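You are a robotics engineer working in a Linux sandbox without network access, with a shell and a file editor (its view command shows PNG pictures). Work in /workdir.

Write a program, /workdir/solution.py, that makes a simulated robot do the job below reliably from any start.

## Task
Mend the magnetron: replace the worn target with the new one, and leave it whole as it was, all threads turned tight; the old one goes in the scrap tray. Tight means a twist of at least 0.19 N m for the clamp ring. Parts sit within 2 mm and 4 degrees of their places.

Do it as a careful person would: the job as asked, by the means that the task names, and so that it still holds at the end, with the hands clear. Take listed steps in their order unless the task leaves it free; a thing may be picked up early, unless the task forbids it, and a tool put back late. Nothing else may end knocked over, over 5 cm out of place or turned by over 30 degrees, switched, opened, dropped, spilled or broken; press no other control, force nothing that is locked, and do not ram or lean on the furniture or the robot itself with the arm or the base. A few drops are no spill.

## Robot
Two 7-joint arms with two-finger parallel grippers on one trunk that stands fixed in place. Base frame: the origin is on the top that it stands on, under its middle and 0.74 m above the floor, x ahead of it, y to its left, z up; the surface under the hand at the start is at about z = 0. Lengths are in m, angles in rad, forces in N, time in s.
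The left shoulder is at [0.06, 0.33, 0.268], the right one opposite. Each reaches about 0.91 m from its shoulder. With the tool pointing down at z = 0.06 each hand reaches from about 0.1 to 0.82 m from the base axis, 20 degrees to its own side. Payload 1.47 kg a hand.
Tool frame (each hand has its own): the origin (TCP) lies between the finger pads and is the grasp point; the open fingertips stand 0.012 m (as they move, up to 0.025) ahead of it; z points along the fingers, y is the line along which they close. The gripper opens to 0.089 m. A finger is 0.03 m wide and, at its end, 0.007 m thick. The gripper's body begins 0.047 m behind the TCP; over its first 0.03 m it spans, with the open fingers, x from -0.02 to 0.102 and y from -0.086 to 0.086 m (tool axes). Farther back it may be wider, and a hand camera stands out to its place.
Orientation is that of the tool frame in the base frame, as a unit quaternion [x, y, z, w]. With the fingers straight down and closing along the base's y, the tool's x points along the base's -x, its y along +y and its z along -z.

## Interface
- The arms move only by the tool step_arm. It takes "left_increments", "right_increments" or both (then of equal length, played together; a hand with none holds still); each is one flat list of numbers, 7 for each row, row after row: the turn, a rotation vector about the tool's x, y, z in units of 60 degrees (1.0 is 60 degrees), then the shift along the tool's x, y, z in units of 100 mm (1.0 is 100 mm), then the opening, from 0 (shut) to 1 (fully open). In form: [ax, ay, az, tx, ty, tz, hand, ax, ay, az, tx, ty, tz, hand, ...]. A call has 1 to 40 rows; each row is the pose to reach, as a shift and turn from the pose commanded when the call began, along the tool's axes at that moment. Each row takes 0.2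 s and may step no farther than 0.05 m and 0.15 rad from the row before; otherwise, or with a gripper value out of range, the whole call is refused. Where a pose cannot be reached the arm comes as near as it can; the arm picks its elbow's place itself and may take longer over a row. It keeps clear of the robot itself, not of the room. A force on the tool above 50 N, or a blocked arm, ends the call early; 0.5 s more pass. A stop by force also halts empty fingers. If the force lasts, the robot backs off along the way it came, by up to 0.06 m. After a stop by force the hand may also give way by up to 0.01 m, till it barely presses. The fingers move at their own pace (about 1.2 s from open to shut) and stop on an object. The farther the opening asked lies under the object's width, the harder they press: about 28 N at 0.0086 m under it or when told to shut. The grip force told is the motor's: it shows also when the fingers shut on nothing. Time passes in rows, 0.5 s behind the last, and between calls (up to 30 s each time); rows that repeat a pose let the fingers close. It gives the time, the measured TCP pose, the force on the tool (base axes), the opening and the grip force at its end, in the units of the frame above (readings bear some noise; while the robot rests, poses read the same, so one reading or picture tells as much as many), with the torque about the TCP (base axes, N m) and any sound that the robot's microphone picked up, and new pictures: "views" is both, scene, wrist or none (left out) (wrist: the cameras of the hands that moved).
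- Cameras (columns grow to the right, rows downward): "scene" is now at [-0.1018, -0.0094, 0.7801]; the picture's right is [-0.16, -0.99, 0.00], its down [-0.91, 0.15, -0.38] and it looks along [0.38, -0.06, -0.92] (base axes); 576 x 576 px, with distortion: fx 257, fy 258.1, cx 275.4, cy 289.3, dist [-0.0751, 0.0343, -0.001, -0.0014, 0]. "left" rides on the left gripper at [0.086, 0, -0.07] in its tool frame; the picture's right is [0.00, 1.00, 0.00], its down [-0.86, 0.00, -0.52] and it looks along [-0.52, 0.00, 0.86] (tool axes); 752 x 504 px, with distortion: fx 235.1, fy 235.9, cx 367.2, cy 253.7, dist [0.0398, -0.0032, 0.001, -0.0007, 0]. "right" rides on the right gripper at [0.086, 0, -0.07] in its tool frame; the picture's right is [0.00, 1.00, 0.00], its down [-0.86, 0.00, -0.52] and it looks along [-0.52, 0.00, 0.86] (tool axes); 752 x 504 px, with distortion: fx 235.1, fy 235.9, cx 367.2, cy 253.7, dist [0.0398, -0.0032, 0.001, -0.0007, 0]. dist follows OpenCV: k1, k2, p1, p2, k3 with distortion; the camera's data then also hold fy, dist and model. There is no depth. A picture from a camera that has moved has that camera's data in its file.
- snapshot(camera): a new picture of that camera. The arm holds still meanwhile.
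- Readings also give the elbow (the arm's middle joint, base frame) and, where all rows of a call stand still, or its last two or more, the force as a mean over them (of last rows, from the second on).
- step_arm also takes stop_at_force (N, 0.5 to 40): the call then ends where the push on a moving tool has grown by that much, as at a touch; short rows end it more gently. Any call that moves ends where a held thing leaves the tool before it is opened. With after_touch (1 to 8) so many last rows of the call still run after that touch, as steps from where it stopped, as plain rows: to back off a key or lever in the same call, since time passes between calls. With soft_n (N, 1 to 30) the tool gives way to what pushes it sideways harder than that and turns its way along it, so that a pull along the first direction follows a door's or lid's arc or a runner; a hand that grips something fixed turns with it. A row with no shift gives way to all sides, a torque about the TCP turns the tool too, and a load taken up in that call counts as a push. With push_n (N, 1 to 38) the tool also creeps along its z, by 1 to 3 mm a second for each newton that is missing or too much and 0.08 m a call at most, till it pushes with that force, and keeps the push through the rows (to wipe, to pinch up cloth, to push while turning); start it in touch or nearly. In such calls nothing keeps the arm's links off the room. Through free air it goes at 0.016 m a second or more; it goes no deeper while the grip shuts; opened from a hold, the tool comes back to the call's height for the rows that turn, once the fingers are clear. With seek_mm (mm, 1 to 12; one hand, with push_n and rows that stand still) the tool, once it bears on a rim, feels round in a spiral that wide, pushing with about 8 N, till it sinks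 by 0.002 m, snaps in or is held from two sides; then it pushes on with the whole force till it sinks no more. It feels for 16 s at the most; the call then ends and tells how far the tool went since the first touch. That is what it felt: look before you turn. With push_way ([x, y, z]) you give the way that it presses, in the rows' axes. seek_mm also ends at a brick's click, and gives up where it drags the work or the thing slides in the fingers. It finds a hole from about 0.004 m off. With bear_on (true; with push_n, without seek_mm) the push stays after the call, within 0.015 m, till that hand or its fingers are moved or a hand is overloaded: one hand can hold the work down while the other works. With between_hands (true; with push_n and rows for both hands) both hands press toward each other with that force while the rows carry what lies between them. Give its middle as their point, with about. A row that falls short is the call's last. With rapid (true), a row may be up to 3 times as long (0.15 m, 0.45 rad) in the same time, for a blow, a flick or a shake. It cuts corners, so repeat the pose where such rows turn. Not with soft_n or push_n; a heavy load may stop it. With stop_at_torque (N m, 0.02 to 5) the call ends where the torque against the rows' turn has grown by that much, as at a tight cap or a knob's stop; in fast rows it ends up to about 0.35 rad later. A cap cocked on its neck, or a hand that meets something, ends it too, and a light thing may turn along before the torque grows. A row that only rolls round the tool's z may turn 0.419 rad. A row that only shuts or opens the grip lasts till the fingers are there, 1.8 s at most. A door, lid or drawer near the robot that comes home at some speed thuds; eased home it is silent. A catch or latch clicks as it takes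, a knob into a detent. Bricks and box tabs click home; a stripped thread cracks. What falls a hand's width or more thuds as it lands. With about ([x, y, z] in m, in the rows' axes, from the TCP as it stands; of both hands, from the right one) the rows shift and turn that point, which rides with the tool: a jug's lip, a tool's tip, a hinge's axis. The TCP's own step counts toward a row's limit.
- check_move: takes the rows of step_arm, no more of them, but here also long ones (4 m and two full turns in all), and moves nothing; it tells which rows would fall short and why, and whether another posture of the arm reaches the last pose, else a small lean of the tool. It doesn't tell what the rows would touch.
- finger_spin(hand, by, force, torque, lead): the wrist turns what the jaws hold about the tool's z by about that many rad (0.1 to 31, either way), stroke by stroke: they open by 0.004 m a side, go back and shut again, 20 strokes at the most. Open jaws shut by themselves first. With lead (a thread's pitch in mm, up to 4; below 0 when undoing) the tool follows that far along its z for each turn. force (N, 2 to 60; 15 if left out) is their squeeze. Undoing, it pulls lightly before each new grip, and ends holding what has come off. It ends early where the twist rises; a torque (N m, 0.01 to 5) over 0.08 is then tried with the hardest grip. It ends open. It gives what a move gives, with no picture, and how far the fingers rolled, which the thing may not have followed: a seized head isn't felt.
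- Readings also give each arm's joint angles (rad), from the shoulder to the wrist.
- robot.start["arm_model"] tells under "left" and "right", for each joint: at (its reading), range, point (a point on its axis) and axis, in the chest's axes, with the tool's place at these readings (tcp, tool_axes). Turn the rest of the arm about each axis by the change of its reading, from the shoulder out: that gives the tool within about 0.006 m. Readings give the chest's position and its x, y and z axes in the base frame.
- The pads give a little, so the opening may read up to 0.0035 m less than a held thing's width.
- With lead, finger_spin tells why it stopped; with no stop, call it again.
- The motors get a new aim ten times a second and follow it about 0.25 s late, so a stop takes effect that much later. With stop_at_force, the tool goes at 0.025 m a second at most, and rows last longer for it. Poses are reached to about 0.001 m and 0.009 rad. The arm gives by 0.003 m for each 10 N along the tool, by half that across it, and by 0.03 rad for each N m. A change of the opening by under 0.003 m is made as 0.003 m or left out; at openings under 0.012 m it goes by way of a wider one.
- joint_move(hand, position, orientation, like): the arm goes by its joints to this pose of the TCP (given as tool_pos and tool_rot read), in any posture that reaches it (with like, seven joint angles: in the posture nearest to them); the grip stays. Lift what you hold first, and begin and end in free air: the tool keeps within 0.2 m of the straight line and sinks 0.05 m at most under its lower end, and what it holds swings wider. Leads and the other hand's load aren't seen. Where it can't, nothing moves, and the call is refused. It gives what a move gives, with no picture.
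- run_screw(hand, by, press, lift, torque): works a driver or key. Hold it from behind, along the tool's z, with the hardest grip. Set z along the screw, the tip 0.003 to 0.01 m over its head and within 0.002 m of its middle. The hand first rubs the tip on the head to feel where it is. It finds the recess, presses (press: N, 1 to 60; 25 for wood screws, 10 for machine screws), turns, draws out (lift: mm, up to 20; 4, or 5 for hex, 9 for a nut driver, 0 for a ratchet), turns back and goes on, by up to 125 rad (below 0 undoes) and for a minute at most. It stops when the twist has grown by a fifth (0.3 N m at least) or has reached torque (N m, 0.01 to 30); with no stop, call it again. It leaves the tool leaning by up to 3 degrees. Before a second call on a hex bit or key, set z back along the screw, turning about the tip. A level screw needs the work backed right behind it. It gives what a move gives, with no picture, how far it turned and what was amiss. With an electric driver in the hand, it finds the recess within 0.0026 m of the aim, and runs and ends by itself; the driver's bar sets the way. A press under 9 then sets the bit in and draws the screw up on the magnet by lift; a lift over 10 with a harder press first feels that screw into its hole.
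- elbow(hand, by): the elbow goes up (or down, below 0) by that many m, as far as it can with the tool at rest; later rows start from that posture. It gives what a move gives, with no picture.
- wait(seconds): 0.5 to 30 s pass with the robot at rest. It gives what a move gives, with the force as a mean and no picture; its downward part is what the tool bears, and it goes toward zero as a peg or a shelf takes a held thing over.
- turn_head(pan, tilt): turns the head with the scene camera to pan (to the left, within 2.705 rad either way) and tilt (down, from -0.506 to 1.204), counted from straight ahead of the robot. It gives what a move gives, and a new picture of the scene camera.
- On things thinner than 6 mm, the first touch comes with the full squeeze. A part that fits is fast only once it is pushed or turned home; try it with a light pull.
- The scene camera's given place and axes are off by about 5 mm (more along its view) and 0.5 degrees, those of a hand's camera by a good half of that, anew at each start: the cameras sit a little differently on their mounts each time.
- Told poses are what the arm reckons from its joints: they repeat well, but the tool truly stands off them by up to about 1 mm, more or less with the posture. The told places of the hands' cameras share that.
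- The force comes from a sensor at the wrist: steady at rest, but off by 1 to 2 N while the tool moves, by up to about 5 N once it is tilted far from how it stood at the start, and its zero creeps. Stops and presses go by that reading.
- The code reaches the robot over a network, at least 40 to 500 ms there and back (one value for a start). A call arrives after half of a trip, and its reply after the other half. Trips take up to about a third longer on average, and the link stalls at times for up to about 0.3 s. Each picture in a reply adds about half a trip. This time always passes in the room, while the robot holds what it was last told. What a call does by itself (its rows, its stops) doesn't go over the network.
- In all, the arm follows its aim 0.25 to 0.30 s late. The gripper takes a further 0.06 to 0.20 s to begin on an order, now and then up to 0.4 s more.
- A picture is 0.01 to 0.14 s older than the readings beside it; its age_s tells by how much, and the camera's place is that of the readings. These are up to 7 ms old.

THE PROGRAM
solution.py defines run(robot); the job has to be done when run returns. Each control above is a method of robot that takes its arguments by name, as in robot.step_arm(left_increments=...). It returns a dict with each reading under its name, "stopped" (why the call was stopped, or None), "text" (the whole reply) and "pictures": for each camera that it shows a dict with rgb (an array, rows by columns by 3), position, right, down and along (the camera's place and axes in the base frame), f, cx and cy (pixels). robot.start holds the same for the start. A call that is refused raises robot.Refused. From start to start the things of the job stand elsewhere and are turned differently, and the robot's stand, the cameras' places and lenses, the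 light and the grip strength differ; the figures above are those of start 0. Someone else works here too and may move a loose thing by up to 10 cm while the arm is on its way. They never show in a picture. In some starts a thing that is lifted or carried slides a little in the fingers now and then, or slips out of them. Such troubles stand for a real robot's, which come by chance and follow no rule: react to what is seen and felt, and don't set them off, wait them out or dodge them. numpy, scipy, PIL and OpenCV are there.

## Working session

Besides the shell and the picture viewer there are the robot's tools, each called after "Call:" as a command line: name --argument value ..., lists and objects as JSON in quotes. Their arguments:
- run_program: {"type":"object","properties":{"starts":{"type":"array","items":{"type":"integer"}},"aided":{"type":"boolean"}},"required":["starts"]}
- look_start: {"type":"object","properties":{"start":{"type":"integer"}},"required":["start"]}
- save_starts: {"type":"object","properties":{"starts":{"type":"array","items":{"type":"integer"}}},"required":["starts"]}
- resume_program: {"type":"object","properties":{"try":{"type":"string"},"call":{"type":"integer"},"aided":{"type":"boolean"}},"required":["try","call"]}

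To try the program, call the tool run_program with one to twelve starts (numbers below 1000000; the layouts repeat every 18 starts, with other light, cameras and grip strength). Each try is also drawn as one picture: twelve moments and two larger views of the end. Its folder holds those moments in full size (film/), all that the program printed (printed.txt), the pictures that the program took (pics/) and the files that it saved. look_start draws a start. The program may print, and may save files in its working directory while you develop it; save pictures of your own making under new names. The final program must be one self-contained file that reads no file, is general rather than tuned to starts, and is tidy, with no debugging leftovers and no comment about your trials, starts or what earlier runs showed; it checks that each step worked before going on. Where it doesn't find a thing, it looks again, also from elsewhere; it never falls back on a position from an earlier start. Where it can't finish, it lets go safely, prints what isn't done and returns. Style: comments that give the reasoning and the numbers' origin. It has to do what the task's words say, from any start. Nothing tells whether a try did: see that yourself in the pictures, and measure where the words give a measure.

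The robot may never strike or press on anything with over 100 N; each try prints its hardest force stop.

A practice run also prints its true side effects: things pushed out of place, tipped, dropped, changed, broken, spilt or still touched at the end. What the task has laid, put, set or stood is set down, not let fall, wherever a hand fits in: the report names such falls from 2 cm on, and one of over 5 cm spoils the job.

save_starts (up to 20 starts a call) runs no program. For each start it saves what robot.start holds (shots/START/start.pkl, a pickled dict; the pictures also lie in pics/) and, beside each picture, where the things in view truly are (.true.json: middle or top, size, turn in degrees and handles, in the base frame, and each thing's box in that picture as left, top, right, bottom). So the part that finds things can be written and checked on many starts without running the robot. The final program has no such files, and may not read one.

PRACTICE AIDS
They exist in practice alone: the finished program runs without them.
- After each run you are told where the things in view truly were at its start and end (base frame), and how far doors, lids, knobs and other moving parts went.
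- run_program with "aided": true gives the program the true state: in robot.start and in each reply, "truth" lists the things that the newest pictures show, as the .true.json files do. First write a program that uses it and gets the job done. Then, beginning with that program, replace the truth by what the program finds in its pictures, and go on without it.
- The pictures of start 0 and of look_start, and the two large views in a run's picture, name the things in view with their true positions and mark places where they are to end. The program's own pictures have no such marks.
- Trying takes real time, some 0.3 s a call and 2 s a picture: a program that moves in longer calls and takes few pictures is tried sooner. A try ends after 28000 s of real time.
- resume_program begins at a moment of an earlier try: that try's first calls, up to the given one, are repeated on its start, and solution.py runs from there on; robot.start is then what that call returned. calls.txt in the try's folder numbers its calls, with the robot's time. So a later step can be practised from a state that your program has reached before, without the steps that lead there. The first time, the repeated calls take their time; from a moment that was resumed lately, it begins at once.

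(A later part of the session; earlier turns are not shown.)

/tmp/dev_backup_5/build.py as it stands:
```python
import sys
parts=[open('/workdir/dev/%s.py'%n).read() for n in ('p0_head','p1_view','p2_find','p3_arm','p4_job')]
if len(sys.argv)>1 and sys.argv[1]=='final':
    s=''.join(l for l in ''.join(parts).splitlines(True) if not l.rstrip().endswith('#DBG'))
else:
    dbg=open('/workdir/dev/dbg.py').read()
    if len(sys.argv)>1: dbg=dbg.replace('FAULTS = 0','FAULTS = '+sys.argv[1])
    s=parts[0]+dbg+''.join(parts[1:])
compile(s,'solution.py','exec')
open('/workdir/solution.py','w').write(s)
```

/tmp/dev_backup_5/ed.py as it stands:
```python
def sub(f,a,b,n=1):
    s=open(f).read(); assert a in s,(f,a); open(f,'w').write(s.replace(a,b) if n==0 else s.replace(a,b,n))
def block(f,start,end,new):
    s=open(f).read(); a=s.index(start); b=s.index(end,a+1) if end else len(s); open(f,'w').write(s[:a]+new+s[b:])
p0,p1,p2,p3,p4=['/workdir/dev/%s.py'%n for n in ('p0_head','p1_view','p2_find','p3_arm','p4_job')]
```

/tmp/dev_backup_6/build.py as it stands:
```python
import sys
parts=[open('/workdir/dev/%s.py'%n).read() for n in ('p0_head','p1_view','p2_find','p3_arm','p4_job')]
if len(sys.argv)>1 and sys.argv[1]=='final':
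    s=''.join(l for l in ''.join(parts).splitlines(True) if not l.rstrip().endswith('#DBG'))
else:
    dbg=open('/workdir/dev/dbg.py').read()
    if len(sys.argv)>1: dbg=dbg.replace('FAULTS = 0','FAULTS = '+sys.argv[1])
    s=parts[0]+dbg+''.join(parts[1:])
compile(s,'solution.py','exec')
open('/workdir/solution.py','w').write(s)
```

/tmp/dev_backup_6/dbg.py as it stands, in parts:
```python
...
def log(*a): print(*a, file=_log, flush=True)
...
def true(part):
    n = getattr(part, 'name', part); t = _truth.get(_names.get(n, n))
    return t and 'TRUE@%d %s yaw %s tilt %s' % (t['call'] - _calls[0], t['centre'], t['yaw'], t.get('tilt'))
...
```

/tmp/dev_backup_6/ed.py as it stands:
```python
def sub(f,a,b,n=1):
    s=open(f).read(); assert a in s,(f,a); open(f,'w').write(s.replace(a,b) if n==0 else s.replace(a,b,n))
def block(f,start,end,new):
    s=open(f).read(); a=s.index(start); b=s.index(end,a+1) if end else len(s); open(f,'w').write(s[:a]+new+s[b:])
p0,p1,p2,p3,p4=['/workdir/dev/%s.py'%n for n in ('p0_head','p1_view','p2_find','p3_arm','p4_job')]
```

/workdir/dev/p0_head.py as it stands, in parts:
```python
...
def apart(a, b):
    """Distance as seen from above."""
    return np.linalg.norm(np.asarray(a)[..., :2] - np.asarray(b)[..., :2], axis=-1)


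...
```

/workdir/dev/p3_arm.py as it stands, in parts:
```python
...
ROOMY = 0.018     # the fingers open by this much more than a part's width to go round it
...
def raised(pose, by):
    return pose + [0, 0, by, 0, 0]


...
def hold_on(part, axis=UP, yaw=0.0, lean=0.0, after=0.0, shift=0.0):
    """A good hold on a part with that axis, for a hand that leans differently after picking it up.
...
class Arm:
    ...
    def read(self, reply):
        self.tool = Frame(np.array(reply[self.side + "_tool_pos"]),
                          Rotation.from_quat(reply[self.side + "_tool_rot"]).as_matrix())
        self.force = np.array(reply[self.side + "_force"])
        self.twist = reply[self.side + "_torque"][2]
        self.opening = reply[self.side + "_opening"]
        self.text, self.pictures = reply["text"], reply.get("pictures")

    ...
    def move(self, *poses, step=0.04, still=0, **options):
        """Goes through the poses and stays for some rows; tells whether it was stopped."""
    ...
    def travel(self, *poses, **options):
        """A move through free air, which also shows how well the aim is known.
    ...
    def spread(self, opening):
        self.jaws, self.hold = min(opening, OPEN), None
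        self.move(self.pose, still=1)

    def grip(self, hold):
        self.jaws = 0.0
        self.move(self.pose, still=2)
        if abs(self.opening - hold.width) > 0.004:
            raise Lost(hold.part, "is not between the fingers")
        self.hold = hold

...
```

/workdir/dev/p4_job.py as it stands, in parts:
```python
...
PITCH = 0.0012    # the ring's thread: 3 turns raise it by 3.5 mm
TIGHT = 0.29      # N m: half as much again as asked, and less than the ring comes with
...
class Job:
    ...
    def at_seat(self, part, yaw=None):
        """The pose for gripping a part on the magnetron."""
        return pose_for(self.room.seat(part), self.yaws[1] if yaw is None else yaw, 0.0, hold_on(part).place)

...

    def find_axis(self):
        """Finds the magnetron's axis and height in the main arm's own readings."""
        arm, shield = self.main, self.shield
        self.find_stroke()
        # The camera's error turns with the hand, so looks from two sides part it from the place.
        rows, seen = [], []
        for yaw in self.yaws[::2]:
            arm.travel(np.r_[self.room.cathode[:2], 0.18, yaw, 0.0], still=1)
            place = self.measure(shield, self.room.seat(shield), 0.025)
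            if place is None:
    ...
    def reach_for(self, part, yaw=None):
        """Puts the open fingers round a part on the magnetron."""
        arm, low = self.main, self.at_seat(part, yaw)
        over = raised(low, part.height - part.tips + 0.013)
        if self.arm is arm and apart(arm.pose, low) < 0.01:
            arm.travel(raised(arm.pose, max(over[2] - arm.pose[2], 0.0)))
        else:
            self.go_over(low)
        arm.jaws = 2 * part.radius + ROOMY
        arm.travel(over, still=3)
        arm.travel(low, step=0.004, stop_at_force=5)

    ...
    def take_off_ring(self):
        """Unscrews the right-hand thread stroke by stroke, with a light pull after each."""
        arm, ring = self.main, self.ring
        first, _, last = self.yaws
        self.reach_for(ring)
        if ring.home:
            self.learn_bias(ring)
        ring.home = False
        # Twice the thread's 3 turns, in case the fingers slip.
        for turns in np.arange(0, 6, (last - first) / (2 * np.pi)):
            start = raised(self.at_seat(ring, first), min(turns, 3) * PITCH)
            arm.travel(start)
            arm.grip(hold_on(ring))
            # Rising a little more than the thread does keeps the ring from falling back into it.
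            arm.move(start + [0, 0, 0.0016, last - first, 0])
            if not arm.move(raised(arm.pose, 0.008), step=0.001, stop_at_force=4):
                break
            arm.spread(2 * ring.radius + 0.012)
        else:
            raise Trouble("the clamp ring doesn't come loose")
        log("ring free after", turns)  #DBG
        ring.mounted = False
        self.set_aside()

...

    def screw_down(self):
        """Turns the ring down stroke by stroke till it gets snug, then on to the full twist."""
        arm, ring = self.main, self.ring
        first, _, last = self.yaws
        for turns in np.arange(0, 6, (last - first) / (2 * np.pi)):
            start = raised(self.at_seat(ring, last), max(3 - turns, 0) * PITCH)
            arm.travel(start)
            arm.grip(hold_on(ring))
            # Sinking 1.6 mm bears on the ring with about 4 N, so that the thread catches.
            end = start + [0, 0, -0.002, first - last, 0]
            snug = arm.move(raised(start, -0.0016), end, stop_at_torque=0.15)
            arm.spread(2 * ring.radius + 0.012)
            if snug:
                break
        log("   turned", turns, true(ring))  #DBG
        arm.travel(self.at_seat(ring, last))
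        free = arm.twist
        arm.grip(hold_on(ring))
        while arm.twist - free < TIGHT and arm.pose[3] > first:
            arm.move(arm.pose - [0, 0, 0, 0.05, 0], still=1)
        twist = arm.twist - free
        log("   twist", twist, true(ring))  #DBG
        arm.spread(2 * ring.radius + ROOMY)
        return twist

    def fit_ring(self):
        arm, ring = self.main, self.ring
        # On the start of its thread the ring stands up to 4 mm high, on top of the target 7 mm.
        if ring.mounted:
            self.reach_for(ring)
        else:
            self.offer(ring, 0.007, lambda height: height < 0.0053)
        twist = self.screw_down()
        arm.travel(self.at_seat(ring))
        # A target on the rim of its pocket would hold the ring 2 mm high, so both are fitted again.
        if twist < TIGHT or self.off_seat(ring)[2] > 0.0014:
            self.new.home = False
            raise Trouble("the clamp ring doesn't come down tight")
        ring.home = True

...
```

```bash
cd /workdir && grep -n 'twist 0.04' runs/025_start40/log.txt; n=$(grep -n 'twist 0.04' runs/025_start40/log.txt | cut -d: -f1); sed -n "$((n-115)),$((n+3))p" runs/025_start40/log.txt | cut -c1-210
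```

```text
381:   twist 0.04 TRUE@0 [0.15, 0.2, 0.122] yaw 94.0 tilt 0
      #219 t=429.7 r [151.6 199.3 146.2] e [0.  0.4 0. ] yaw -44 tilt [ 0.  -0.3] F [ 0.1 -0.3  0.7] Tz 0.0 op 0.0376 28.3 {'views': 'wrist'} HELD new target [-1.7  0.5 23.2] tilt 0
   measure new target 0.91 [150.1 200.7 120.6] [ 1.1 -1.6] TRUE@0 [0.15, 0.2, 0.123] yaw -160.0 tilt 0
   hold [-2.2  0.  25.6] nominal [ 0.  0. 23.]
   gap [ 0.2  0.6 -1.4]
      #220 t=431.6 r [152.  199.2 146.3] e [-2.6  0.3  0.1] yaw -44 tilt [-0.4 -0.3] F [-5.1 -1.5  1.8] Tz 0.03 op 0.0376 28.1  HELD new target [-2.   0.6 23.3] tilt 1
      #221 t=433.4 r [151.8 199.5 146.4] e [ 0.2 -2.4  0.2] yaw -44 tilt [-0.3 -0.7] F [-2.5 -7.7  3.4] Tz -0.02 op 0.0376 28.5  HELD new target [-1.8  0.6 23.4] tilt 1
      #222 t=435.2 r [150.8 199.  146. ] e [ 2.2  0.1 -0.2] yaw -44 tilt [ 0.2 -0.2] F [ 3.2 -0.4 -0.3] Tz 0.0 op 0.0376 27.1  HELD new target [-1.4 -0.2 23. ] tilt 0
      #223 t=437.1 r [151.2 198.3 146.4] e [-0.4  2.4  0.2] yaw -44 tilt [0.1 0.2] F [ 1.   4.9 -1.7] Tz -0.01 op 0.0376 27.5  HELD new target [-2.  -0.3 23.4] tilt 0
      #224 t=438.5 r [151.4 199.2 146.3] e [-0.2  0.3  0.1] yaw -44 tilt [ 0.  -0.3] F [-0.1 -1.3  0.7] Tz 0.0 op 0.0376 28.2  HELD new target [-1.6  0.3 23.3] tilt 0
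   pushes [5.1 7.7 3.2 4.9]
      #225 t=439.9 r [151.4 199.2 146.3] e [-0.2  0.3  0.1] yaw -44 tilt [ 0.  -0.3] F [0.  0.  0.4] Tz 0.01 op 0.0521 0.0 
      #226 t=440.8 r [151.2 199.3 158.7] e [-0.4  0.4  0.5] yaw -44 tilt [ 0.  -0.3] F [-0.4 -0.1  0.7] Tz 0.02 op 0.0521 0.1 
      #227 t=441.6 r [151.6 199.2 158.6] e [0.  0.3 0.4] yaw -44 tilt [ 0.  -0.3] F [-0.2  0.   0.4] Tz 0.01 op 0.0521 0.2 {'views': 'wrist'}
   measure new target 1.00 [151.7 198.9 123.1] [0.5 0.4] TRUE@0 [0.15, 0.2, 0.123] yaw -160.0 tilt 0
== [('shield', ''), ('clamp ring', ''), ('worn target', 'h'), ('new target', 'mh')]
      #228 t=443.3 r [151.6 199.2 158.5] e [0.  0.3 0.3] yaw -44 tilt [ 0.  -0.3] F [-0.1  0.   0.3] Tz 0.01 op 0.066 0.1 
      check 6 [ 0.301 -0.078  0.016  0.524  0.   ] every row is in reach
   plan right cost 0.0 [301.3 -78.4  25.7] [30.  0.  0.] width 0.0478 True
      check 10 [ 0.15   0.2    0.135 -0.785  0.   ] every row is in reach
      #231 t=446.3 r [300.9 -78.9  85.6] e [-0.4 -0.5 -0.1] yaw 30 tilt [-0.4  0. ] F [-0.1  0.   0.3] Tz 0.01 op 0.066 0.1 
      #232 t=447.2 r [300.9 -78.2  86.1] e [-0.4  0.2  0.4] yaw 30 tilt [-0.3 -0.2] F [-0.1  0.1  0.3] Tz 0.01 op 0.066 0.0 {'views': 'wrist'}
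   sight clamp ring 0.89 [301.7 -78.2   8.7] tilt 2 to -153 TRUE@0 [0.301, -0.079, 0.009] yaw 42.0 tilt 0
      #233 t=449.8 r [300.7 -77.6  45.4] e [-0.7  0.8 -0. ] yaw 30 tilt [ 0.1 -0.2] F [-0.2 -0.1  0.2] Tz 0.01 op 0.066 0.1 {'stop_at_force': 6}
      #234 t=450.6 r [300.6 -77.7  45.3] e [-0.8  0.7 -0.1] yaw 30 tilt [ 0.1 -0.2] F [-0.1  0.   0.1] Tz 0.01 op 0.066 0.1 {'views': 'wrist'}
   sight clamp ring 0.81 [301.1 -78.5   8.4] tilt 1 to -169 TRUE@0 [0.301, -0.079, 0.009] yaw 42.0 tilt 0
      #235 t=451.7 r [300.6 -78.8  45.3] e [-0.2 -0.1 -0.1] yaw 30 tilt [ 0.1 -0.1] F [0.  0.1 0.3] Tz 0.01 op 0.066 0.1 {'stop_at_force': 6}
      #236 t=453.3 r [300.2 -78.5  25.7] e [-0.6  0.2  0. ] yaw 30 tilt [ 0.1 -0.2] F [-0.1  0.1  0.3] Tz 0.01 op 0.066 0.0 {'stop_at_force': 5}
      #237 t=455.1 r [300.2 -78.6  25.8] e [-0.6  0.1  0.1] yaw 30 tilt [ 0.1 -0.1] F [-0.3 -0.1  1.2] Tz 0.01 op 0.0479 27.4 
      #238 t=457.0 r [300.7 -78.6  42.1] e [-0.1  0.1  0.4] yaw 30 tilt [ 0.1 -0.1] F [-0.1  0.2 -0.5] Tz 0.01 op 0.0479 27.6  HELD clamp ring [ 0.   0.5 17.1] tilt 0
      check 3 [ 0.15   0.2    0.19  -0.785  0.   ] every row is in reach
      #240 t=460.4 r [150.2 200.3 190.4] e [0.4 0.2 0.4] yaw -45 tilt [-0.3  0.1] F [ 0.1  0.  -0.5] Tz 0.01 op 0.0479 26.9  HELD clamp ring [ 0.2  0.3 16.4] tilt 0
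      #241 t=461.8 r [150.3 199.9 158.1] e [ 0.5 -0.2 -0.6] yaw -45 tilt [0.3 0. ] F [ 0.2  0.1 -0.5] Tz 0.01 op 0.0479 26.9  HELD clamp ring [ 0.4 -0.5 16.1] tilt 0
      #242 t=462.7 r [150.2 200.  158.6] e [ 0.4 -0.1 -0.1] yaw -45 tilt [0.3 0. ] F [ 0.1  0.2 -0.5] Tz 0.01 op 0.0479 27.2 {'views': 'wrist'} HELD clamp ring [ 0.5 -0.5 16.6] tilt 0
   measure clamp ring 0.87 [150.1 200.2 140.7] [-0.4 -0.2] TRUE@0 [0.151, 0.2, 0.142] yaw -33.0 tilt 0
   hold [-0.2 -0.  17.9] nominal [ 0.   0.  17.7]
      #243 t=463.8 r [150.2 199.8 148.9] e [ 0.2 -0.1 -0. ] yaw -45 tilt [0.3 0. ] F [ 0.1  0.  -0.5] Tz 0.01 op 0.0479 27.5  HELD clamp ring [ 0.4 -0.6 16.9] tilt 0
      #244 t=465.9 r [149.6 200.2 144.8] e [-0.4  0.3 10.9] yaw -45 tilt [0.3 0. ] F [-0.1 -0.1 -0.5] Tz 0.01 op 0.0479 26.8 {'stop_at_force': 3} HELD clamp ring [ 0.4 -0.1 16.8] tilt 0 stopped in row 7 (right 
      #245 t=467.0 r [149.6 200.2 144.8] e [-0.4  0.3  0.7] yaw -45 tilt [0.3 0. ] F [ 0.   0.  -0.6] Tz 0.01 op 0.0479 27.6  HELD clamp ring [ 0.4 -0.1 16.8] tilt 0
      #246 t=468.0 r [149.9 200.2 144.1] e [-0.1  0.3  0.7] yaw -45 tilt [0.3 0. ] F [ 0.   0.  -0.6] Tz 0.01 op 0.0479 27.6  HELD clamp ring [ 0.2  0.1 16.1] tilt 0
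      #247 t=469.0 r [149.7 200.2 143.4] e [-0.3  0.3  0.7] yaw -45 tilt [0.3 0. ] F [ 0.   0.  -0.5] Tz 0.01 op 0.0479 27.8  HELD clamp ring [ 0.3 -0.  16.4] tilt 0
      #248 t=470.1 r [149.8 200.2 142.5] e [-0.2  0.3  0.5] yaw -45 tilt [0.3 0. ] F [-0.1  0.  -0.5] Tz 0.01 op 0.0479 27.7  HELD clamp ring [ 0.2  0.1 16.5] tilt 0
      #249 t=471.1 r [149.7 199.9 141.8] e [-0.3 -0.   0.5] yaw -45 tilt [0.3 0. ] F [ 0.   0.1 -0.5] Tz 0.01 op 0.0479 27.1  HELD clamp ring [ 0.1 -0.2 16.8] tilt 0
      #250 t=472.1 r [149.6 200.3 140.8] e [-0.4  0.4  0.2] yaw -45 tilt [0.3 0. ] F [-0.5  0.7  0.2] Tz 0.01 op 0.0479 28.0  HELD clamp ring [ 0.4 -0.  16.8] tilt 0
      #251 t=473.3 r [149.6 200.3 140.8] e [-0.4  0.4  6.9] yaw -45 tilt [0.3 0. ] F [-0.3  0.6  0.6] Tz 0.03 op 0.0479 27.2 {'stop_at_force': 3} HELD clamp ring [ 0.4 -0.  16.8] tilt 0 stopped in row 3 (right 
      #252 t=474.3 r [149.6 200.3 140.8] e [-0.4  0.4  1.1] yaw -45 tilt [0.3 0. ] F [-0.2  0.3  0.4] Tz 0.02 op 0.0479 27.1  HELD clamp ring [ 0.4 -0.  16.8] tilt 0
      #253 t=475.4 r [149.6 200.3 140.8] e [-0.4  0.4  1.8] yaw -45 tilt [0.3 0. ] F [-0.5 -0.8  2.8] Tz 0.02 op 0.0479 27.7  HELD clamp ring [ 0.4 -0.  16.8] tilt 0
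   offered at [-0.4  0.4  2.9] TRUE@0 [0.15, 0.2, 0.124] yaw -33.0 tilt 0
      #254 t=478.8 r [149.6 200.2 140.8] e [-0.4  0.3  1.8] yaw -45 tilt [0.1 0.3] F [0.2 1.2 0.8] Tz -0.02 op 0.0479 27.4 {'push_n': 5, 'seek_mm': 3} HELD clamp ring [ 0.5 -0.1 16.8] tilt 0 the right tool went
   sought [-0.4  0.3  2.9] [0.2 1.2 0.8]
      #255 t=479.6 r [149.6 200.2 140.8] e [0. 0. 0.] yaw -45 tilt [0.1 0.3] F [0.2 1.  0.4] Tz -0.02 op 0.0479 27.3 {'views': 'wrist'} HELD clamp ring [ 0.5 -0.1 16.8] tilt 0
   measure clamp ring 0.94 [149.8 200.2 123.2] [-0.1  0.1] TRUE@0 [0.15, 0.2, 0.124] yaw -34.0 tilt 0
   hold [ 0.2 -0.1 17.6] nominal [ 0.   0.  17.7]
   gap [0.  0.1 3.2]
      #256 t=481.4 r [149.6 200.4 140.8] e [0.  0.2 0. ] yaw -45 tilt [ 0.1 -0.3] F [-0.1  0.1  0.2] Tz 0.01 op 0.0617 0.1 
      #257 t=483.8 r [149.7 200.2 141.3] e [-0.1  0.1  0. ] yaw 15 tilt [ 0.  -0.3] F [-0.1  0.2  0.3] Tz 0.01 op 0.0617 0.0 
      #258 t=485.6 r [150.  200.2 141.2] e [ 0.2  0.1 -0.1] yaw 15 tilt [0.1 0.1] F [0.1 0.2 0.4] Tz 0.01 op 0.0488 27.0 
      #259 t=489.8 r [149.7 200.  140.9] e [-0.1 -0.1  1.6] yaw -105 tilt [0.1 0.1] F [-1.6 -2.6  4.5] Tz 0.05 op 0.0488 27.3 {'stop_at_torque': 0.15} HELD clamp ring [-0.1 -0.3 16.9] tilt 0
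      #260 t=491.6 r [149.8 200.  140.9] e [-0.  -0.1  1.6] yaw -105 tilt [0.1 0.1] F [0.  0.1 0.1] Tz 0.02 op 0.0601 0.0 
      #261 t=495.7 r [149.8 200.4 140.9] e [-0.   0.3  0. ] yaw 15 tilt [ 0.2 -0.1] F [-0.2  0.2  0.3] Tz 0.01 op 0.0601 0.0 
      #262 t=497.4 r [149.9 200.3 141. ] e [0.1 0.2 0.1] yaw 15 tilt [ 0.1 -0.1] F [-0.2  0.1  0.6] Tz 0.01 op 0.0479 27.7 
      #263 t=501.7 r [149.8 200.1 140.7] e [-0.   0.   1.8] yaw -105 tilt [-0.1 -0.1] F [-0.8 -1.8  4.3] Tz 0.06 op 0.0479 27.8 {'stop_at_torque': 0.15} HELD clamp ring [ 0.  -0.2 17.7] tilt 0
      #264 t=503.5 r [149.8 200.1 140.6] e [-0.   0.   1.7] yaw -105 tilt [-0.1 -0.1] F [-0.2  0.3  0.2] Tz 0.01 op 0.0597 0.0 
      #265 t=507.5 r [150.  200.2 140.6] e [0.2 0.1 0.1] yaw 15 tilt [-0.   0.1] F [0.  0.  0.4] Tz 0.01 op 0.0597 0.0 
      #266 t=509.4 r [149.7 200.1 140.4] e [-0.1  0.  -0.1] yaw 15 tilt [-0.1  0.1] F [0.  0.1 0.6] Tz 0.02 op 0.0488 27.1 
      #267 t=513.6 r [149.8 200.1 140. ] e [-0.   0.   1.5] yaw -105 tilt [0.2 0.1] F [-0.5 -1.8  4.5] Tz 0.06 op 0.0488 27.0 {'stop_at_torque': 0.15} HELD clamp ring [ 0.1 -0.2 17. ] tilt 0
      #268 t=515.5 r [149.8 200.1 140. ] e [-0.   0.   1.5] yaw -105 tilt [0.2 0.1] F [0.  0.1 0.3] Tz 0.02 op 0.0601 0.1 
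      #269 t=519.5 r [149.4 200.  140.5] e [-0.4 -0.1  0.4] yaw 15 tilt [ 0.2 -0.1] F [0.  0.1 0.3] Tz 0.01 op 0.0601 0.0 
      #270 t=521.2 r [149.9 200.  139.5] e [ 0.1 -0.1 -0.6] yaw 15 tilt [-0.2 -0. ] F [-0.1  0.2  0.4] Tz 0.01 op 0.0488 27.1 
      #271 t=525.5 r [149.8 200.1 139.1] e [-0.  0.  1.] yaw -97 tilt [0. 0.] F [0.2 0.6 1. ] Tz -0.02 op 0.0488 27.3 {'stop_at_torque': 0.15} HELD clamp ring [ 0.1 -0.2 16.1] tilt 0 stops so far: 1 stopped in 
      #272 t=526.9 r [149.8 200.1 139.1] e [0. 0. 0.] yaw -97 tilt [0. 0.] F [0.1 0.1 0.4] Tz 0.01 op 0.0601 0.1  stops so far: 1
   turned 1.0 TRUE@0 [0.15, 0.2, 0.123] yaw -146.0 tilt 0
      #273 t=530.9 r [150.  199.9 138. ] e [ 0.2 -0.2  0.3] yaw 15 tilt [0.1 0. ] F [-0.1  0.3  0.2] Tz 0.0 op 0.0601 0.1  stops so far: 1
      #274 t=532.7 r [149.7 200.  137.8] e [-0.1 -0.1  0.1] yaw 15 tilt [0.1 0. ] F [-0.1  0.3  0.4] Tz 0.01 op 0.0488 28.1  stops so far: 1
      #275 t=533.8 r [149.7 200.  137.8] e [-0.1 -0.1  0.1] yaw 13 tilt [0.1 0. ] F [0.1 0.1 0.4] Tz 0.02 op 0.0488 27.6  HELD clamp ring [ 0.3  0.1 14.8] tilt 0 stops so far: 1
      #276 t=534.8 r [149.7 200.  137.7] e [-0.1 -0.1  0. ] yaw 10 tilt [0.1 0. ] F [0.4 0.2 0.4] Tz 0.04 op 0.0488 27.2  HELD clamp ring [ 0.3  0.  14.7] tilt 0 stops so far: 1
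      #277 t=535.8 r [149.7 200.  137.7] e [-0.1 -0.1  0. ] yaw 7 tilt [0.1 0. ] F [-0.4  0.3  0.3] Tz 0.04 op 0.0488 27.6  HELD clamp ring [ 0.3  0.  14.7] tilt 0 stops so far: 1
      #278 t=536.9 r [149.7 200.  137.7] e [-0.1 -0.1  0. ] yaw 4 tilt [0.1 0. ] F [0.1 0.1 0.2] Tz 0.03 op 0.0488 27.4  HELD clamp ring [ 0.3  0.  14.7] tilt 0 stops so far: 1
      #279 t=537.9 r [149.7 200.  137.7] e [-0.1 -0.1  0. ] yaw 1 tilt [0.1 0. ] F [0.4 0.1 0.3] Tz 0.04 op 0.0488 27.2  HELD clamp ring [ 0.3  0.  14.7] tilt 0 stops so far: 1
      #280 t=538.9 r [149.7 200.  137.7] e [-0.1 -0.1  0. ] yaw -2 tilt [ 0.1 -0. ] F [-0.3  0.4  0.4] Tz 0.03 op 0.0488 26.8  HELD clamp ring [ 0.3 -0.  14.7] tilt 0 stops so far: 1
      #281 t=539.9 r [149.7 200.  137.7] e [-0.1 -0.1  0. ] yaw -5 tilt [ 0.1 -0. ] F [-0.2  0.4  0.2] Tz 0.05 op 0.0488 27.4  HELD clamp ring [ 0.3 -0.  14.7] tilt 0 stops so far: 1
      #282 t=541.0 r [149.7 200.  137.7] e [-0.1 -0.1  0. ] yaw -7 tilt [ 0.1 -0. ] F [0.2 0.4 0.3] Tz 0.04 op 0.0488 27.0  HELD clamp ring [ 0.3 -0.  14.7] tilt 0 stops so far: 1
      #283 t=542.0 r [149.7 200.  137.7] e [-0.1 -0.1  0. ] yaw -10 tilt [ 0.1 -0. ] F [0.  0.2 0.1] Tz 0.05 op 0.0488 27.8  HELD clamp ring [ 0.3 -0.1 14.7] tilt 0 stops so far: 1
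      #284 t=543.0 r [149.7 200.  137.7] e [-0.1 -0.1  0. ] yaw -14 tilt [ 0.1 -0. ] F [0.2 0.3 0.3] Tz 0.03 op 0.0488 26.5  HELD clamp ring [ 0.3 -0.1 14.7] tilt 0 stops so far: 1
      #285 t=544.0 r [149.7 200.  137.7] e [-0.1 -0.1  0. ] yaw -16 tilt [ 0.1 -0. ] F [0.2 0.1 0.1] Tz 0.04 op 0.0488 27.1  HELD clamp ring [ 0.3 -0.1 14.7] tilt 0 stops so far: 1
      #286 t=545.1 r [149.7 200.  137.7] e [-0.1 -0.1  0. ] yaw -19 tilt [ 0.1 -0. ] F [-0.1  0.   0.4] Tz 0.04 op 0.0488 27.7  HELD clamp ring [ 0.3 -0.1 14.7] tilt 0 stops so far: 1
      #287 t=546.1 r [149.7 200.  137.7] e [-0.1 -0.1  0. ] yaw -22 tilt [ 0.1 -0. ] F [-0.2  0.1  0.4] Tz 0.04 op 0.0488 26.7  HELD clamp ring [ 0.2 -0.1 14.7] tilt 0 stops so far: 1
      #288 t=547.1 r [149.7 200.  137.7] e [-0.1 -0.1  0. ] yaw -25 tilt [ 0.1 -0. ] F [-0.2  0.3  0.3] Tz 0.03 op 0.0488 27.2  HELD clamp ring [ 0.2 -0.1 14.7] tilt 0 stops so far: 1
      #289 t=548.1 r [149.7 200.  137.6] e [-0.1 -0.1 -0.1] yaw -28 tilt [ 0.1 -0. ] F [0.2 0.2 0.1] Tz 0.03 op 0.0488 27.5  HELD clamp ring [ 0.2 -0.1 14.6] tilt 0 stops so far: 1
      #290 t=549.2 r [149.7 200.  137.6] e [-0.1 -0.1 -0.1] yaw -30 tilt [ 0.1 -0. ] F [0.2 0.4 0. ] Tz 0.05 op 0.0488 28.0  HELD clamp ring [ 0.2 -0.1 14.6] tilt 0 stops so far: 1
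      #291 t=550.2 r [149.7 200.  137.6] e [-0.1 -0.1 -0.1] yaw -33 tilt [ 0.1 -0. ] F [-0.3  0.3  0.2] Tz 0.02 op 0.0488 27.3  HELD clamp ring [ 0.2 -0.2 14.6] tilt 0 stops so far: 1
      #292 t=551.2 r [149.7 200.  137.6] e [-0.1 -0.1 -0.1] yaw -36 tilt [ 0.1 -0. ] F [0.  0.3 0.3] Tz 0.04 op 0.0488 27.7  HELD clamp ring [ 0.2 -0.2 14.6] tilt 0 stops so far: 1
      #293 t=552.2 r [149.7 200.  137.6] e [-0.1 -0.1 -0.1] yaw -39 tilt [ 0.1 -0. ] F [0.2 0.6 0.1] Tz 0.05 op 0.0488 27.2  HELD clamp ring [ 0.2 -0.2 14.6] tilt 0 stops so far: 1
      #294 t=553.3 r [149.7 200.  137.6] e [-0.1 -0.1 -0.1] yaw -42 tilt [ 0.1 -0. ] F [-0.3  0.8  0.2] Tz 0.02 op 0.0488 27.1  HELD clamp ring [ 0.2 -0.2 14.6] tilt 0 stops so far: 1
      #295 t=554.3 r [149.7 200.  137.6] e [-0.1 -0.1 -0.1] yaw -45 tilt [ 0.1 -0. ] F [0.2 0.6 0.3] Tz 0.04 op 0.0488 27.0  HELD clamp ring [ 0.2 -0.2 14.6] tilt 0 stops so far: 1
      #296 t=555.3 r [149.7 200.  137.6] e [-0.1 -0.1 -0.1] yaw -48 tilt [ 0.1 -0. ] F [-0.1  0.1  0.2] Tz 0.04 op 0.0488 27.7  HELD clamp ring [ 0.2 -0.2 14.6] tilt 0 stops so far: 1
      #297 t=556.4 r [149.7 200.  137.6] e [-0.1 -0.1 -0.1] yaw -50 tilt [ 0.1 -0. ] F [-0.1  0.2  0.3] Tz 0.03 op 0.0488 27.4  HELD clamp ring [ 0.2 -0.2 14.6] tilt 0 stops so far: 1
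      #298 t=557.4 r [149.7 200.  137.6] e [-0.1 -0.1 -0.1] yaw -54 tilt [ 0.1 -0.1] F [-0.2  0.6  0.2] Tz 0.04 op 0.0488 27.5  HELD clamp ring [ 0.2 -0.2 14.6] tilt 0 stops so far: 1
      #299 t=558.4 r [149.7 200.  137.6] e [-0.1 -0.1 -0.1] yaw -56 tilt [ 0.1 -0.1] F [-0.2  0.6  0.1] Tz 0.04 op 0.0488 27.5  HELD clamp ring [ 0.1 -0.2 14.6] tilt 0 stops so far: 1
      #300 t=559.4 r [149.7 200.  137.6] e [-0.1 -0.1 -0.1] yaw -59 tilt [ 0.1 -0.1] F [0.  0.4 0.2] Tz 0.03 op 0.0488 27.5  HELD clamp ring [ 0.1 -0.2 14.6] tilt 0 stops so far: 1
      #301 t=560.5 r [149.7 200.  137.5] e [-0.1 -0.1 -0.2] yaw -62 tilt [ 0.1 -0.1] F [0.2 0.5 0.1] Tz 0.03 op 0.0488 27.3  HELD clamp ring [ 0.1 -0.2 14.5] tilt 0 stops so far: 1
      #302 t=561.5 r [149.7 200.  137.5] e [-0.1 -0.1 -0.2] yaw -65 tilt [ 0.  -0.2] F [-0.4  0.3  0.4] Tz 0.05 op 0.0488 27.7  HELD clamp ring [ 0.1 -0.3 14.5] tilt 0 stops so far: 1
      #303 t=562.5 r [149.7 200.  137.5] e [-0.1 -0.1 -0.2] yaw -68 tilt [ 0.  -0.2] F [-0.6  0.4  0.2] Tz 0.02 op 0.0488 27.9  HELD clamp ring [ 0.1 -0.3 14.5] tilt 0 stops so far: 1
      #304 t=563.5 r [149.7 200.  137.5] e [-0.1 -0.1 -0.2] yaw -71 tilt [ 0.  -0.2] F [-0.4  0.5  0.3] Tz 0.04 op 0.0488 27.4  HELD clamp ring [ 0.1 -0.3 14.5] tilt 0 stops so far: 1
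      #305 t=564.8 r [149.7 200.  137.5] e [-0.1 -0.1 -0.2] yaw -74 tilt [ 0.  -0.2] F [-0.2  0.5  0.2] Tz 0.04 op 0.0488 27.6  HELD clamp ring [ 0.  -0.3 14.5] tilt 0 stops so far: 1
      #306 t=565.8 r [149.7 200.  137.5] e [-0.1 -0.1 -0.2] yaw -76 tilt [ 0.  -0.2] F [-0.1  0.5  0.2] Tz 0.03 op 0.0488 27.2  HELD clamp ring [ 0.  -0.3 14.5] tilt 0 stops so far: 1
      #307 t=566.8 r [149.7 200.  137.5] e [-0.1 -0.1 -0.2] yaw -79 tilt [-0.1 -0.1] F [0.1 0.3 0.3] Tz 0.04 op 0.0488 27.1  HELD clamp ring [ 0.  -0.3 14.5] tilt 0 stops so far: 1
      #308 t=567.9 r [149.7 200.  137.5] e [-0.1 -0.1 -0.2] yaw -82 tilt [ 0.1 -0.1] F [-0.1  0.4  0.3] Tz 0.03 op 0.0488 27.7  HELD clamp ring [ 0.  -0.3 14.5] tilt 0 stops so far: 1
      #309 t=568.9 r [149.7 200.  137.5] e [-0.1 -0.1 -0.2] yaw -85 tilt [ 0.  -0.2] F [-0.1  0.8  0.3] Tz 0.03 op 0.0488 27.4  HELD clamp ring [-0.  -0.3 15.5] tilt 0 stops so far: 1
      #310 t=569.9 r [149.7 200.  137.5] e [-0.1 -0.1 -0.2] yaw -88 tilt [ 0.  -0.2] F [-0.1  0.3  0.4] Tz 0.04 op 0.0488 27.0  HELD clamp ring [-0.  -0.3 15.5] tilt 0 stops so far: 1
      #311 t=571.0 r [149.7 200.  137.5] e [-0.1 -0.1 -0.2] yaw -90 tilt [ 0.1 -0.1] F [-0.5  0.5  0.4] Tz 0.04 op 0.0488 27.7  HELD clamp ring [-0.  -0.3 15.5] tilt 0 stops so far: 1
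      #312 t=572.0 r [149.7 200.  137.5] e [-0.1 -0.1 -0.2] yaw -94 tilt [-0.  -0.2] F [-0.6  0.4  0.5] Tz 0.03 op 0.0488 27.4  HELD clamp ring [-0.1 -0.3 15.5] tilt 0 stops so far: 1
      #313 t=573.0 r [149.8 200.1 137.4] e [-0.   0.  -0.3] yaw -96 tilt [-0.  -0.2] F [-0.3  0.6  0.3] Tz 0.04 op 0.0488 27.7  HELD clamp ring [ 0.  -0.2 15.4] tilt 0 stops so far: 1
      #314 t=574.0 r [149.8 200.1 137.4] e [-0.   0.  -0.3] yaw -99 tilt [-0.  -0.2] F [-0.1  0.6  0.3] Tz 0.04 op 0.0488 27.1  HELD clamp ring [ 0.  -0.2 15.4] tilt 0 stops so far: 1
      #315 t=575.1 r [149.8 200.1 137.4] e [-0.   0.  -0.3] yaw -102 tilt [-0.  -0.2] F [-0.2  0.6  0.3] Tz 0.02 op 0.0488 27.0  HELD clamp ring [ 0.  -0.2 15.4] tilt 0 stops so far: 1
      #316 t=576.1 r [149.8 200.1 137.4] e [-0.   0.  -0.3] yaw -105 tilt [-0.1 -0.1] F [-0.3  0.7  0.3] Tz 0.04 op 0.0488 27.4  HELD clamp ring [ 0.  -0.2 15.4] tilt 0 stops so far: 1
   twist 0.04 TRUE@0 [0.15, 0.2, 0.122] yaw 94.0 tilt 0
      #317 t=577.5 r [149.8 200.1 137.4] e [-0.   0.  -0.3] yaw -105 tilt [-0.1 -0.1] F [-0.2  0.7  0. ] Tz 0.01 op 0.066 0.1  stops so far: 1
      #318 t=579.9 r [149.5 200.5 137.7] e [-0.3  0.4  0. ] yaw -45 tilt [ 0. -0.] F [-0.7  0.7  0.3] Tz 0.0 op 0.066 0.1  stops so far: 1
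!! TROUBLE Trouble("the clamp ring doesn't come down tight") 
```

```bash
cd /workdir && n=$(grep -n 'slipped out' runs/025_start35/log.txt | head -1 | cut -d: -f1); sed -n "$((n-12)),$((n+50))p" runs/025_start35/log.txt | cut -c1-260
```

```text
      #115 t=236.8 r [151.8 199.6 137.8] e [ 1.1 -0.2 -3.1] yaw -105 tilt [ 0.  -0.3] F [-0.1  0.  -0.2] Tz 0.0 op 0.0601 0.0 
      #116 t=238.6 r [151.  200.5 140.3] e [ 0.3  0.7 -0.6] yaw -105 tilt [ 0.1 -0.1] F [2.3 0.6 0.4] Tz 0.03 op 0.0488 27.9 
      #117 t=242.6 r [150.2 199.7 140.7] e [-0.5 -0.1 -1.8] yaw 15 tilt [0. 0.] F [ 0.3  1.3 -3.8] Tz 0.0 op 0.0488 27.0  HELD clamp ring [-0.1 -0.3 16.7] tilt 0
      #118 t=244.0 r [150.2 199.7 140.7] e [-0.5 -0.1 -9.8] yaw 15 tilt [-0.   0.1] F [-0.4 -1.3  0.1] Tz 0.03 op 0.0488 27.7 {'stop_at_force': 4} HELD clamp ring [-0.1 -0.3 16.7] tilt 0 stopped in row 4 (right hand): the force on the tool changed by as much a
      #119 t=245.4 r [150.2 199.7 140.6] e [-0.5 -0.1 -2.1] yaw 15 tilt [-0.   0.1] F [0.  0.1 0.1] Tz 0.01 op 0.0601 0.1 
      #120 t=249.4 r [150.2 200.2 139.2] e [-0.5  0.4 -2.1] yaw -105 tilt [0. 0.] F [-0.1  0.3  0.4] Tz 0.0 op 0.0601 0.2 
      #121 t=251.9 r [150.6 200.1 139.5] e [-0.1  0.3 -1.8] yaw -105 tilt [ 0.2 -0. ] F [0.5 1.4 0.4] Tz 0.04 op 0.048 27.1 
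      #122 t=255.9 r [150.5 199.9 143.1] e [-0.2  0.1  0.2] yaw 15 tilt [-0.2 -0.1] F [-0.1  0.1 -0.7] Tz 0.0 op 0.048 27.6  HELD clamp ring [-0.4 -0.2 15.1] tilt 0
      #123 t=259.1 r [150.1 199.7 150.3] e [-0.6 -0.1 -0.6] yaw 15 tilt [-0.1 -0.2] F [-0.6  0.2 -0.6] Tz 0.0 op 0.048 27.9 {'stop_at_force': 4} HELD clamp ring [-0.9 -0.6 15.3] tilt 0
ring free after 3.0000000000000004
      check 8 [ 0.3   -0.08   0.017  0.524  0.   ] every row is in reach
      #125 t=260.5 r [172.5 158.2 168.6] e [-127.5  238.2   81.9] yaw 17 tilt [-0.1  0.2] F [-0.1 -0.2  0.3] Tz 0.01 op 0.0144 1.7  HELD clamp ring [ -9.  -46.4  44.8] tilt 0 stopped in row 5 (right hand): the held thing left the tool; the commanded pose is no
!! TROUBLE Lost('the clamp ring slipped out of the fingers') TRUE@0 [0.15, 0.2, 0.124] yaw 24.0 tilt 0
      #126 t=261.5 r [172.7 158.  168.4] e [ 0.2 -0.2 -0.2] yaw 17 tilt [-0.1  0.1] F [-0.2 -0.3  0.1] Tz 0.01 op 0.0264 0.0 
      #127 t=262.5 r [172.4 158.1 190.1] e [-0.1 -0.1  0.1] yaw 17 tilt [-0.   0.1] F [-0.6  0.1  0. ] Tz 0.01 op 0.0264 0.0 
      check 4 [ 0.36 -0.33  0.42  0.    0.  ] every row is in reach
      #129 t=267.0 r [ 360.1 -330.   421. ] e [0.1 0.  1. ] yaw -0 tilt [-0.  -0.1] F [-0.2  0.2  0.1] Tz 0.0 op 0.0264 0.0 
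      #130 t=271.0 r [ 365.8 -329.7  438.4] e [0. 0. 0.] yaw 0 tilt [0.2 0.1] F [ 0.  -0.2  0.2] Tz 0.02 op 0.0264 0.2 {'swing': [-0.003, -0.503, 0.002, 1.902, 0.002, 1.738, -0.002]}
== [('shield', ''), ('clamp ring', 'l'), ('worn target', 'm'), ('new target', '')]
      check 2 [ 0.36 -0.33  0.42  0.    0.  ] every row is in reach
      #132 t=272.0 r [ 359.8 -329.5  420.3] e [-0.2  0.5  0.3] yaw 0 tilt [0.3 0.1] F [-0.2  0.1  0.3] Tz 0.01 op 0.0264 0.1 
      #133 t=272.9 r [ 366.  -329.9  438.2] e [0. 0. 0.] yaw 0 tilt [0.2 0.1] F [-0.2 -0.2  0.5] Tz 0.0 op 0.0264 0.0 {'swing': [-0.003, -0.503, 0.002, 1.902, 0.003, 1.738, -0.002]}
      #134 t=275.0 r [ 234.  -673.   384.3] e [0. 0. 0.] yaw -63 tilt [ 0.3 -0. ] F [-0.3  0.3  0. ] Tz 0.02 op 0.0264 0.0 {'swing': [-1.124, -0.3, 0.017, 1.901, 0.009, 1.539, -0.009]}
      #135 t=277.7 r [-245.8 -769.4  330.6] e [0. 0. 0.] yaw -125 tilt [ 0.1 -0.1] F [-0.1 -0.1  0.3] Tz 0.0 op 0.0264 0.1 {'swing': [-2.122, 0.199, -0.066, 1.503, 0.016, 1.438, -0.012]}
      #136 turn_head {'pan': 0.0, 'tilt': 1.2}
   guesses [([155.4, 204.5, 120.0], 0.86, 1), ([150.7, 199.8, 134.0], 0.85, 1)] TRUE@0 [0.15, 0.2, 0.124] yaw 24.0 tilt 0
      #137 t=281.2 r [ 236.7 -671.9  384. ] e [0. 0. 0.] yaw -63 tilt [-0.1 -0.1] F [-0.2  0.2 -0.1] Tz 0.02 op 0.0264 0.1 {'swing': [-1.126, -0.298, 0.026, 1.899, 0.005, 1.539, 0.002]}
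      #138 t=284.1 r [ 366.6 -330.8  438.5] e [0. 0. 0.] yaw -0 tilt [ 0.1 -0.1] F [-0.3  0.1  0.3] Tz 0.01 op 0.0264 0.0 {'swing': [0.0, -0.499, 0.0, 1.899, -0.002, 1.74, 0.0]}
      #139 t=285.7 r [ 366.6 -330.8  438.3] e [ 0.   0.  -0.2] yaw -0 tilt [ 0.1 -0.1] F [-0.1 -0.1  0.3] Tz 0.02 op 0.0888 0.2 
      check 2 [ 0.155  0.204  0.2    1.047 -0.5  ] every row is in reach
      #141 t=290.3 r [156.6 204.  200.4] e [ 1.2 -0.5  0.4] yaw 60 tilt [13.6 23.6] F [-0.3 -0.3  0.6] Tz -0.01 op 0.0888 0.1 
      #142 t=291.9 r [155.4 204.1 200.1] e [ 0.  -0.4  0.1] yaw 60 tilt [13.6 23.6] F [-0.4 -0.4  0.7] Tz 0.0 op 0.0888 0.1 {'views': 'wrist'}
   sight clamp ring 0.98 [151.  200.4 122.5] tilt 1 to -83 TRUE@0 [0.15, 0.2, 0.124] yaw 24.0 tilt 0
== [('shield', ''), ('clamp ring', 'm'), ('worn target', 'm'), ('new target', '')]
      #143 t=296.6 r [155.4 204.1 200.1] e [ 0.  -0.4  0.1] yaw 60 tilt [13.6 23.6] F [-0.4 -0.5  0.6] Tz 0.01 op 0.0888 0.0 
      #144 t=298.2 r [153.1 203.7 189.4] e [ 2.4  3.9 23.7] yaw 29 tilt [17.3 10. ] F [-0.4  0.   0.8] Tz -0.01 op 0.066 0.1  right hand out of reach, approached as far as the arm can: row 5 (row 5: the arm would meet the other arm; short by 0.001 m and 0.07 r
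!! TROUBLE Short('the right arm falls short') 
      #145 t=299.2 r [153.2 203.7 189.4] e [0.1 0.  0. ] yaw 29 tilt [17.3  9.6] F [-0.3 -0.2  0.9] Tz 0.0 op 0.078 0.0 
      #146 t=300.0 r [153.  203.6 190.5] e [-0.1 -0.1  0.5] yaw 29 tilt [17.3  9.6] F [-0.3 -0.1  0.9] Tz -0.01 op 0.078 0.2 
      check 2 [ 0.36 -0.33  0.42  0.    0.  ] every row is in reach
      #148 t=304.6 r [ 358.1 -329.7  422.6] e [-1.9  0.3  2.6] yaw -0 tilt [ 0.2 -0.2] F [-0.6  0.1  0.3] Tz 0.0 op 0.078 0.1 
      #149 t=306.3 r [ 366.  -330.3  438.2] e [0. 0. 0.] yaw -0 tilt [ 0.2 -0.2] F [-0.5 -0.3  0.3] Tz 0.01 op 0.078 0.1 {'swing': [0.003, -0.503, -0.002, 1.901, -0.003, 1.74, 0.007]}
== [('shield', ''), ('clamp ring', 'm'), ('worn target', 'm'), ('new target', '')]
      check 2 [ 0.151  0.2    0.19  -0.785  0.   ] every row is in reach
      #151 t=310.9 r [152.3 199.8 190.6] e [ 1.6 -0.   0.6] yaw -45 tilt [-0.  -0.1] F [0.  0.1 0.3] Tz 0.01 op 0.078 0.0 
      #152 t=313.1 r [149.2 199.8 164.9] e [-1.5 -0.  -0.8] yaw -45 tilt [-0.1  0. ] F [-0.2  0.1  0.5] Tz 0.0 op 0.066 0.1 
      #153 t=315.1 r [150.  200.2 137.4] e [-0.7  0.4 -0.3] yaw -45 tilt [-0.1  0. ] F [0.  0.1 0.1] Tz 0.01 op 0.066 0.0 {'stop_at_force': 5}
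      #154 t=317.5 r [151.2 199.8 137.6] e [ 0.5 -0.  -0.1] yaw -105 tilt [0.  0.2] F [0.  0.  0.3] Tz 0.0 op 0.066 0.0 
      #155 t=319.2 r [150.8 199.8 137.6] e [ 0.1 -0.  -0.1] yaw -105 tilt [0.  0.2] F [-0.1 -0.1  0.9] Tz 0.01 op 0.0488 27.7 
      #156 t=323.2 r [151.1 199.8 139.3] e [ 0.4 -0.   0. ] yaw 15 tilt [ 0.1 -0.2] F [ 1.   1.1 -1.9] Tz -0.17 op 0.048 26.7  HELD clamp ring [-1.  -0.5 15.3] tilt 0
      #157 t=324.7 r [150.8 199.8 139.3] e [ 0.1 -0.  -8. ] yaw 15 tilt [ 0.  -0.2] F [-0.2  0.1 -0.2] Tz 0.0 op 0.048 25.8 {'stop_at_force': 4} HELD clamp ring [-0.7 -0.5 15.3] tilt 0 stopped in row 4 (right hand): the force on the tool changed by as much as 
      #158 t=326.1 r [150.9 199.8 139.2] e [ 0.2 -0.  -0.3] yaw 15 tilt [ 0.  -0.2] F [ 0.  -0.3  0. ] Tz 0.0 op 0.0595 0.1 
      #159 t=330.1 r [150.7 200.  137.9] e [-0.   0.2 -0.2] yaw -105 tilt [-0.1 -0.1] F [ 0.2 -0.2  0.7] Tz 0.0 op 0.0595 0.0 
      #160 t=331.9 r [150.7 199.9 137.9] e [-0.   0.1 -0.2] yaw -105 tilt [ 0.1 -0.1] F [ 0.1 -0.1  0.8] Tz 0.0 op 0.0488 26.9 
      #161 t=335.9 r [150.6 200.1 139.6] e [-0.1  0.3 -0.1] yaw 15 tilt [ 0.4 -0.1] F [0.1 0.2 0.2] Tz 0.01 op 0.0488 27.4  HELD clamp ring [-0.7 -0.1 13.6] tilt 0
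      #162 t=338.3 r [150.7 200.  147.7] e [-0.   0.2  0. ] yaw 15 tilt [0.3 0. ] F [ 0.   0.2 -0.3] Tz 0.01 op 0.0488 27.2 {'stop_at_force': 4} HELD clamp ring [-0.8 -0.2 13.7] tilt 0
ring free after 0.33333333333333337
      check 8 [ 0.3   -0.08   0.017  0.524  0.   ] every row is in reach
      #164 t=341.5 r [299.9 -79.8  86.9] e [-0.1  0.2  0.2] yaw 30 tilt [-0.   0.1] F [-0.2  0.3 -0.4] Tz 0.01 op 0.0488 27.0  HELD clamp ring [ 0.5 -0.6 13.9] tilt 0
      #165 t=343.7 r [300.1 -79.9  46.9] e [0.1 0.1 0.2] yaw 30 tilt [-0.   0.1] F [-0.3  0.1 -0.6] Tz 0.02 op 0.0488 26.9 {'stop_at_force': 4} HELD clamp ring [-0.1  0.1 13.9] tilt 0
      #166 t=349.4 r [300.9 -79.2  23.3] e [ 0.9  0.8 16.6] yaw 30 tilt [-0.   0.1] F [-0.2  0.3  0.2] Tz 0.02 op 0.0484 25.8 {'stop_at_force': 3} HELD clamp ring [-0.7 -0.6 14.3] tilt 0 stopped in row 26 (right hand): the force on the tool changed by as much 
      #167 t=350.4 r [300.9 -79.4  23.3] e [0.9 0.6 0.7] yaw 30 tilt [-0.   0.1] F [-0.3  0.3  0.1] Tz 0.02 op 0.0484 25.7  HELD clamp ring [-0.6 -0.8 14.3] tilt 0
      #168 t=351.4 r [301.2 -78.9  23.3] e [1.2 1.1 1.4] yaw 30 tilt [-0.   0.1] F [-1.3 -0.5  3.9] Tz -0.02 op 0.0484 25.9  HELD clamp ring [-0.2  0.  14.3] tilt 0
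```

```bash
cd /workdir && cat > /tmp/e.py <<'EOF'
exec(open('/workdir/dev/ed.py').read())
block(p4,"    def screw_down(self):","    def fit_ring(self):",'''    def tighten(self):
        """One stroke in steps of 3 degrees, reading the twist at rest; tells whether the ring is tight."""
        arm, ring = self.main, self.ring
        first, _, last = self.yaws
        arm.travel(self.at_seat(ring, last))
        free = arm.twist
        arm.grip(hold_on(ring))
        while arm.twist - free < TIGHT and arm.pose[3] > first:
            arm.move(arm.pose - [0, 0, 0, 0.05, 0], still=1)
        twist = arm.twist - free
        log("   twist", twist, true(ring))  #DBG
        arm.spread(2 * ring.radius + ROOMY)
        return twist >= TIGHT

    def screw_down(self):
        """Turns the ring down stroke by stroke, slowly once it seems snug; tells whether it gets tight."""
        arm, ring = self.main, self.ring
        first, _, last = self.yaws
        for turns in self.strokes():
            start = raised(self.at_seat(ring, last), max(3 - turns, 0) * PITCH)
            arm.travel(start)
            arm.grip(hold_on(ring))
            # Sinking 1.6 mm bears on the ring with about 4 N, so that the thread catches.
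            end = start + [0, 0, -0.002, first - last, 0]
            snug = arm.move(raised(start, -0.0016), end, stop_at_torque=0.15)
            arm.spread(2 * ring.radius + 0.012)
            log("   turned", turns, snug, true(ring))  #DBG
            if snug and self.tighten():
                return True
        return False

''')
sub(p4,"""        twist = self.screw_down()
""","""        tight = self.screw_down()
""")
sub(p4,"if twist < TIGHT or self.off_seat","if not tight or self.off_seat")
sub(p4,"""        # Twice the thread's 3 turns, in case the fingers slip.
        for turns in np.arange(0, 6, (last - first) / (2 * np.pi)):
""","""        for turns in self.strokes():
""")
sub(p4,"""    def find_axis(self):
""",'''    def strokes(self):
        """The turns made before each stroke: up to twice the thread's 3, in case the fingers slip."""
        return np.arange(0, 6, np.ptp(self.yaws) / (2 * np.pi))

    def find_axis(self):
''')
sub(p4,"if self.arm is arm and apart(arm.pose, low) < 0.01:","if self.arm is arm and apart(arm.pose, low) < 0.01 and abs(arm.pose[4]) < 0.1:")
EOF
python3 /tmp/e.py && python3 dev/build.py final && python3 dev/lint.py; grep -h '^   turned' runs/02[0-5]*/log.txt | cut -c1-30 | sort | uniq -c; sed -n '/#271 /p' runs/025_start40/log.txt
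```

```text
undefined []
unused []
self? []
long []
      1    turned 1.0 TRUE@0 [0.15, 0.
      1    turned 1062.569143499109 TR
      1    turned 1062.7311522019447 T
      1    turned 1062.7311612741298 T
      1    turned 1062.893183261683 TR
      1    turned 1063.0523659514313 T
      1    turned 1063.70340662527 TRU
      1    turned 1064.0275368127477 T
      1    turned 1064.5951417455292 T
      1    turned 1077.090135375338 TR
      1    turned 1078.0740799460125 T
     23    turned 2.666666666666667 TR
      #271 t=525.5 r [149.8 200.1 139.1] e [-0.  0.  1.] yaw -97 tilt [0. 0.] F [0.2 0.6 1. ] Tz -0.02 op 0.0488 27.3 {'stop_at_torque': 0.15} HELD clamp ring [ 0.1 -0.2 16.1] tilt 0 stops so far: 1 stopped in row 18 (right hand): the arm was blocked (arm near the robot's body); the commanded pose is now the measured one
```

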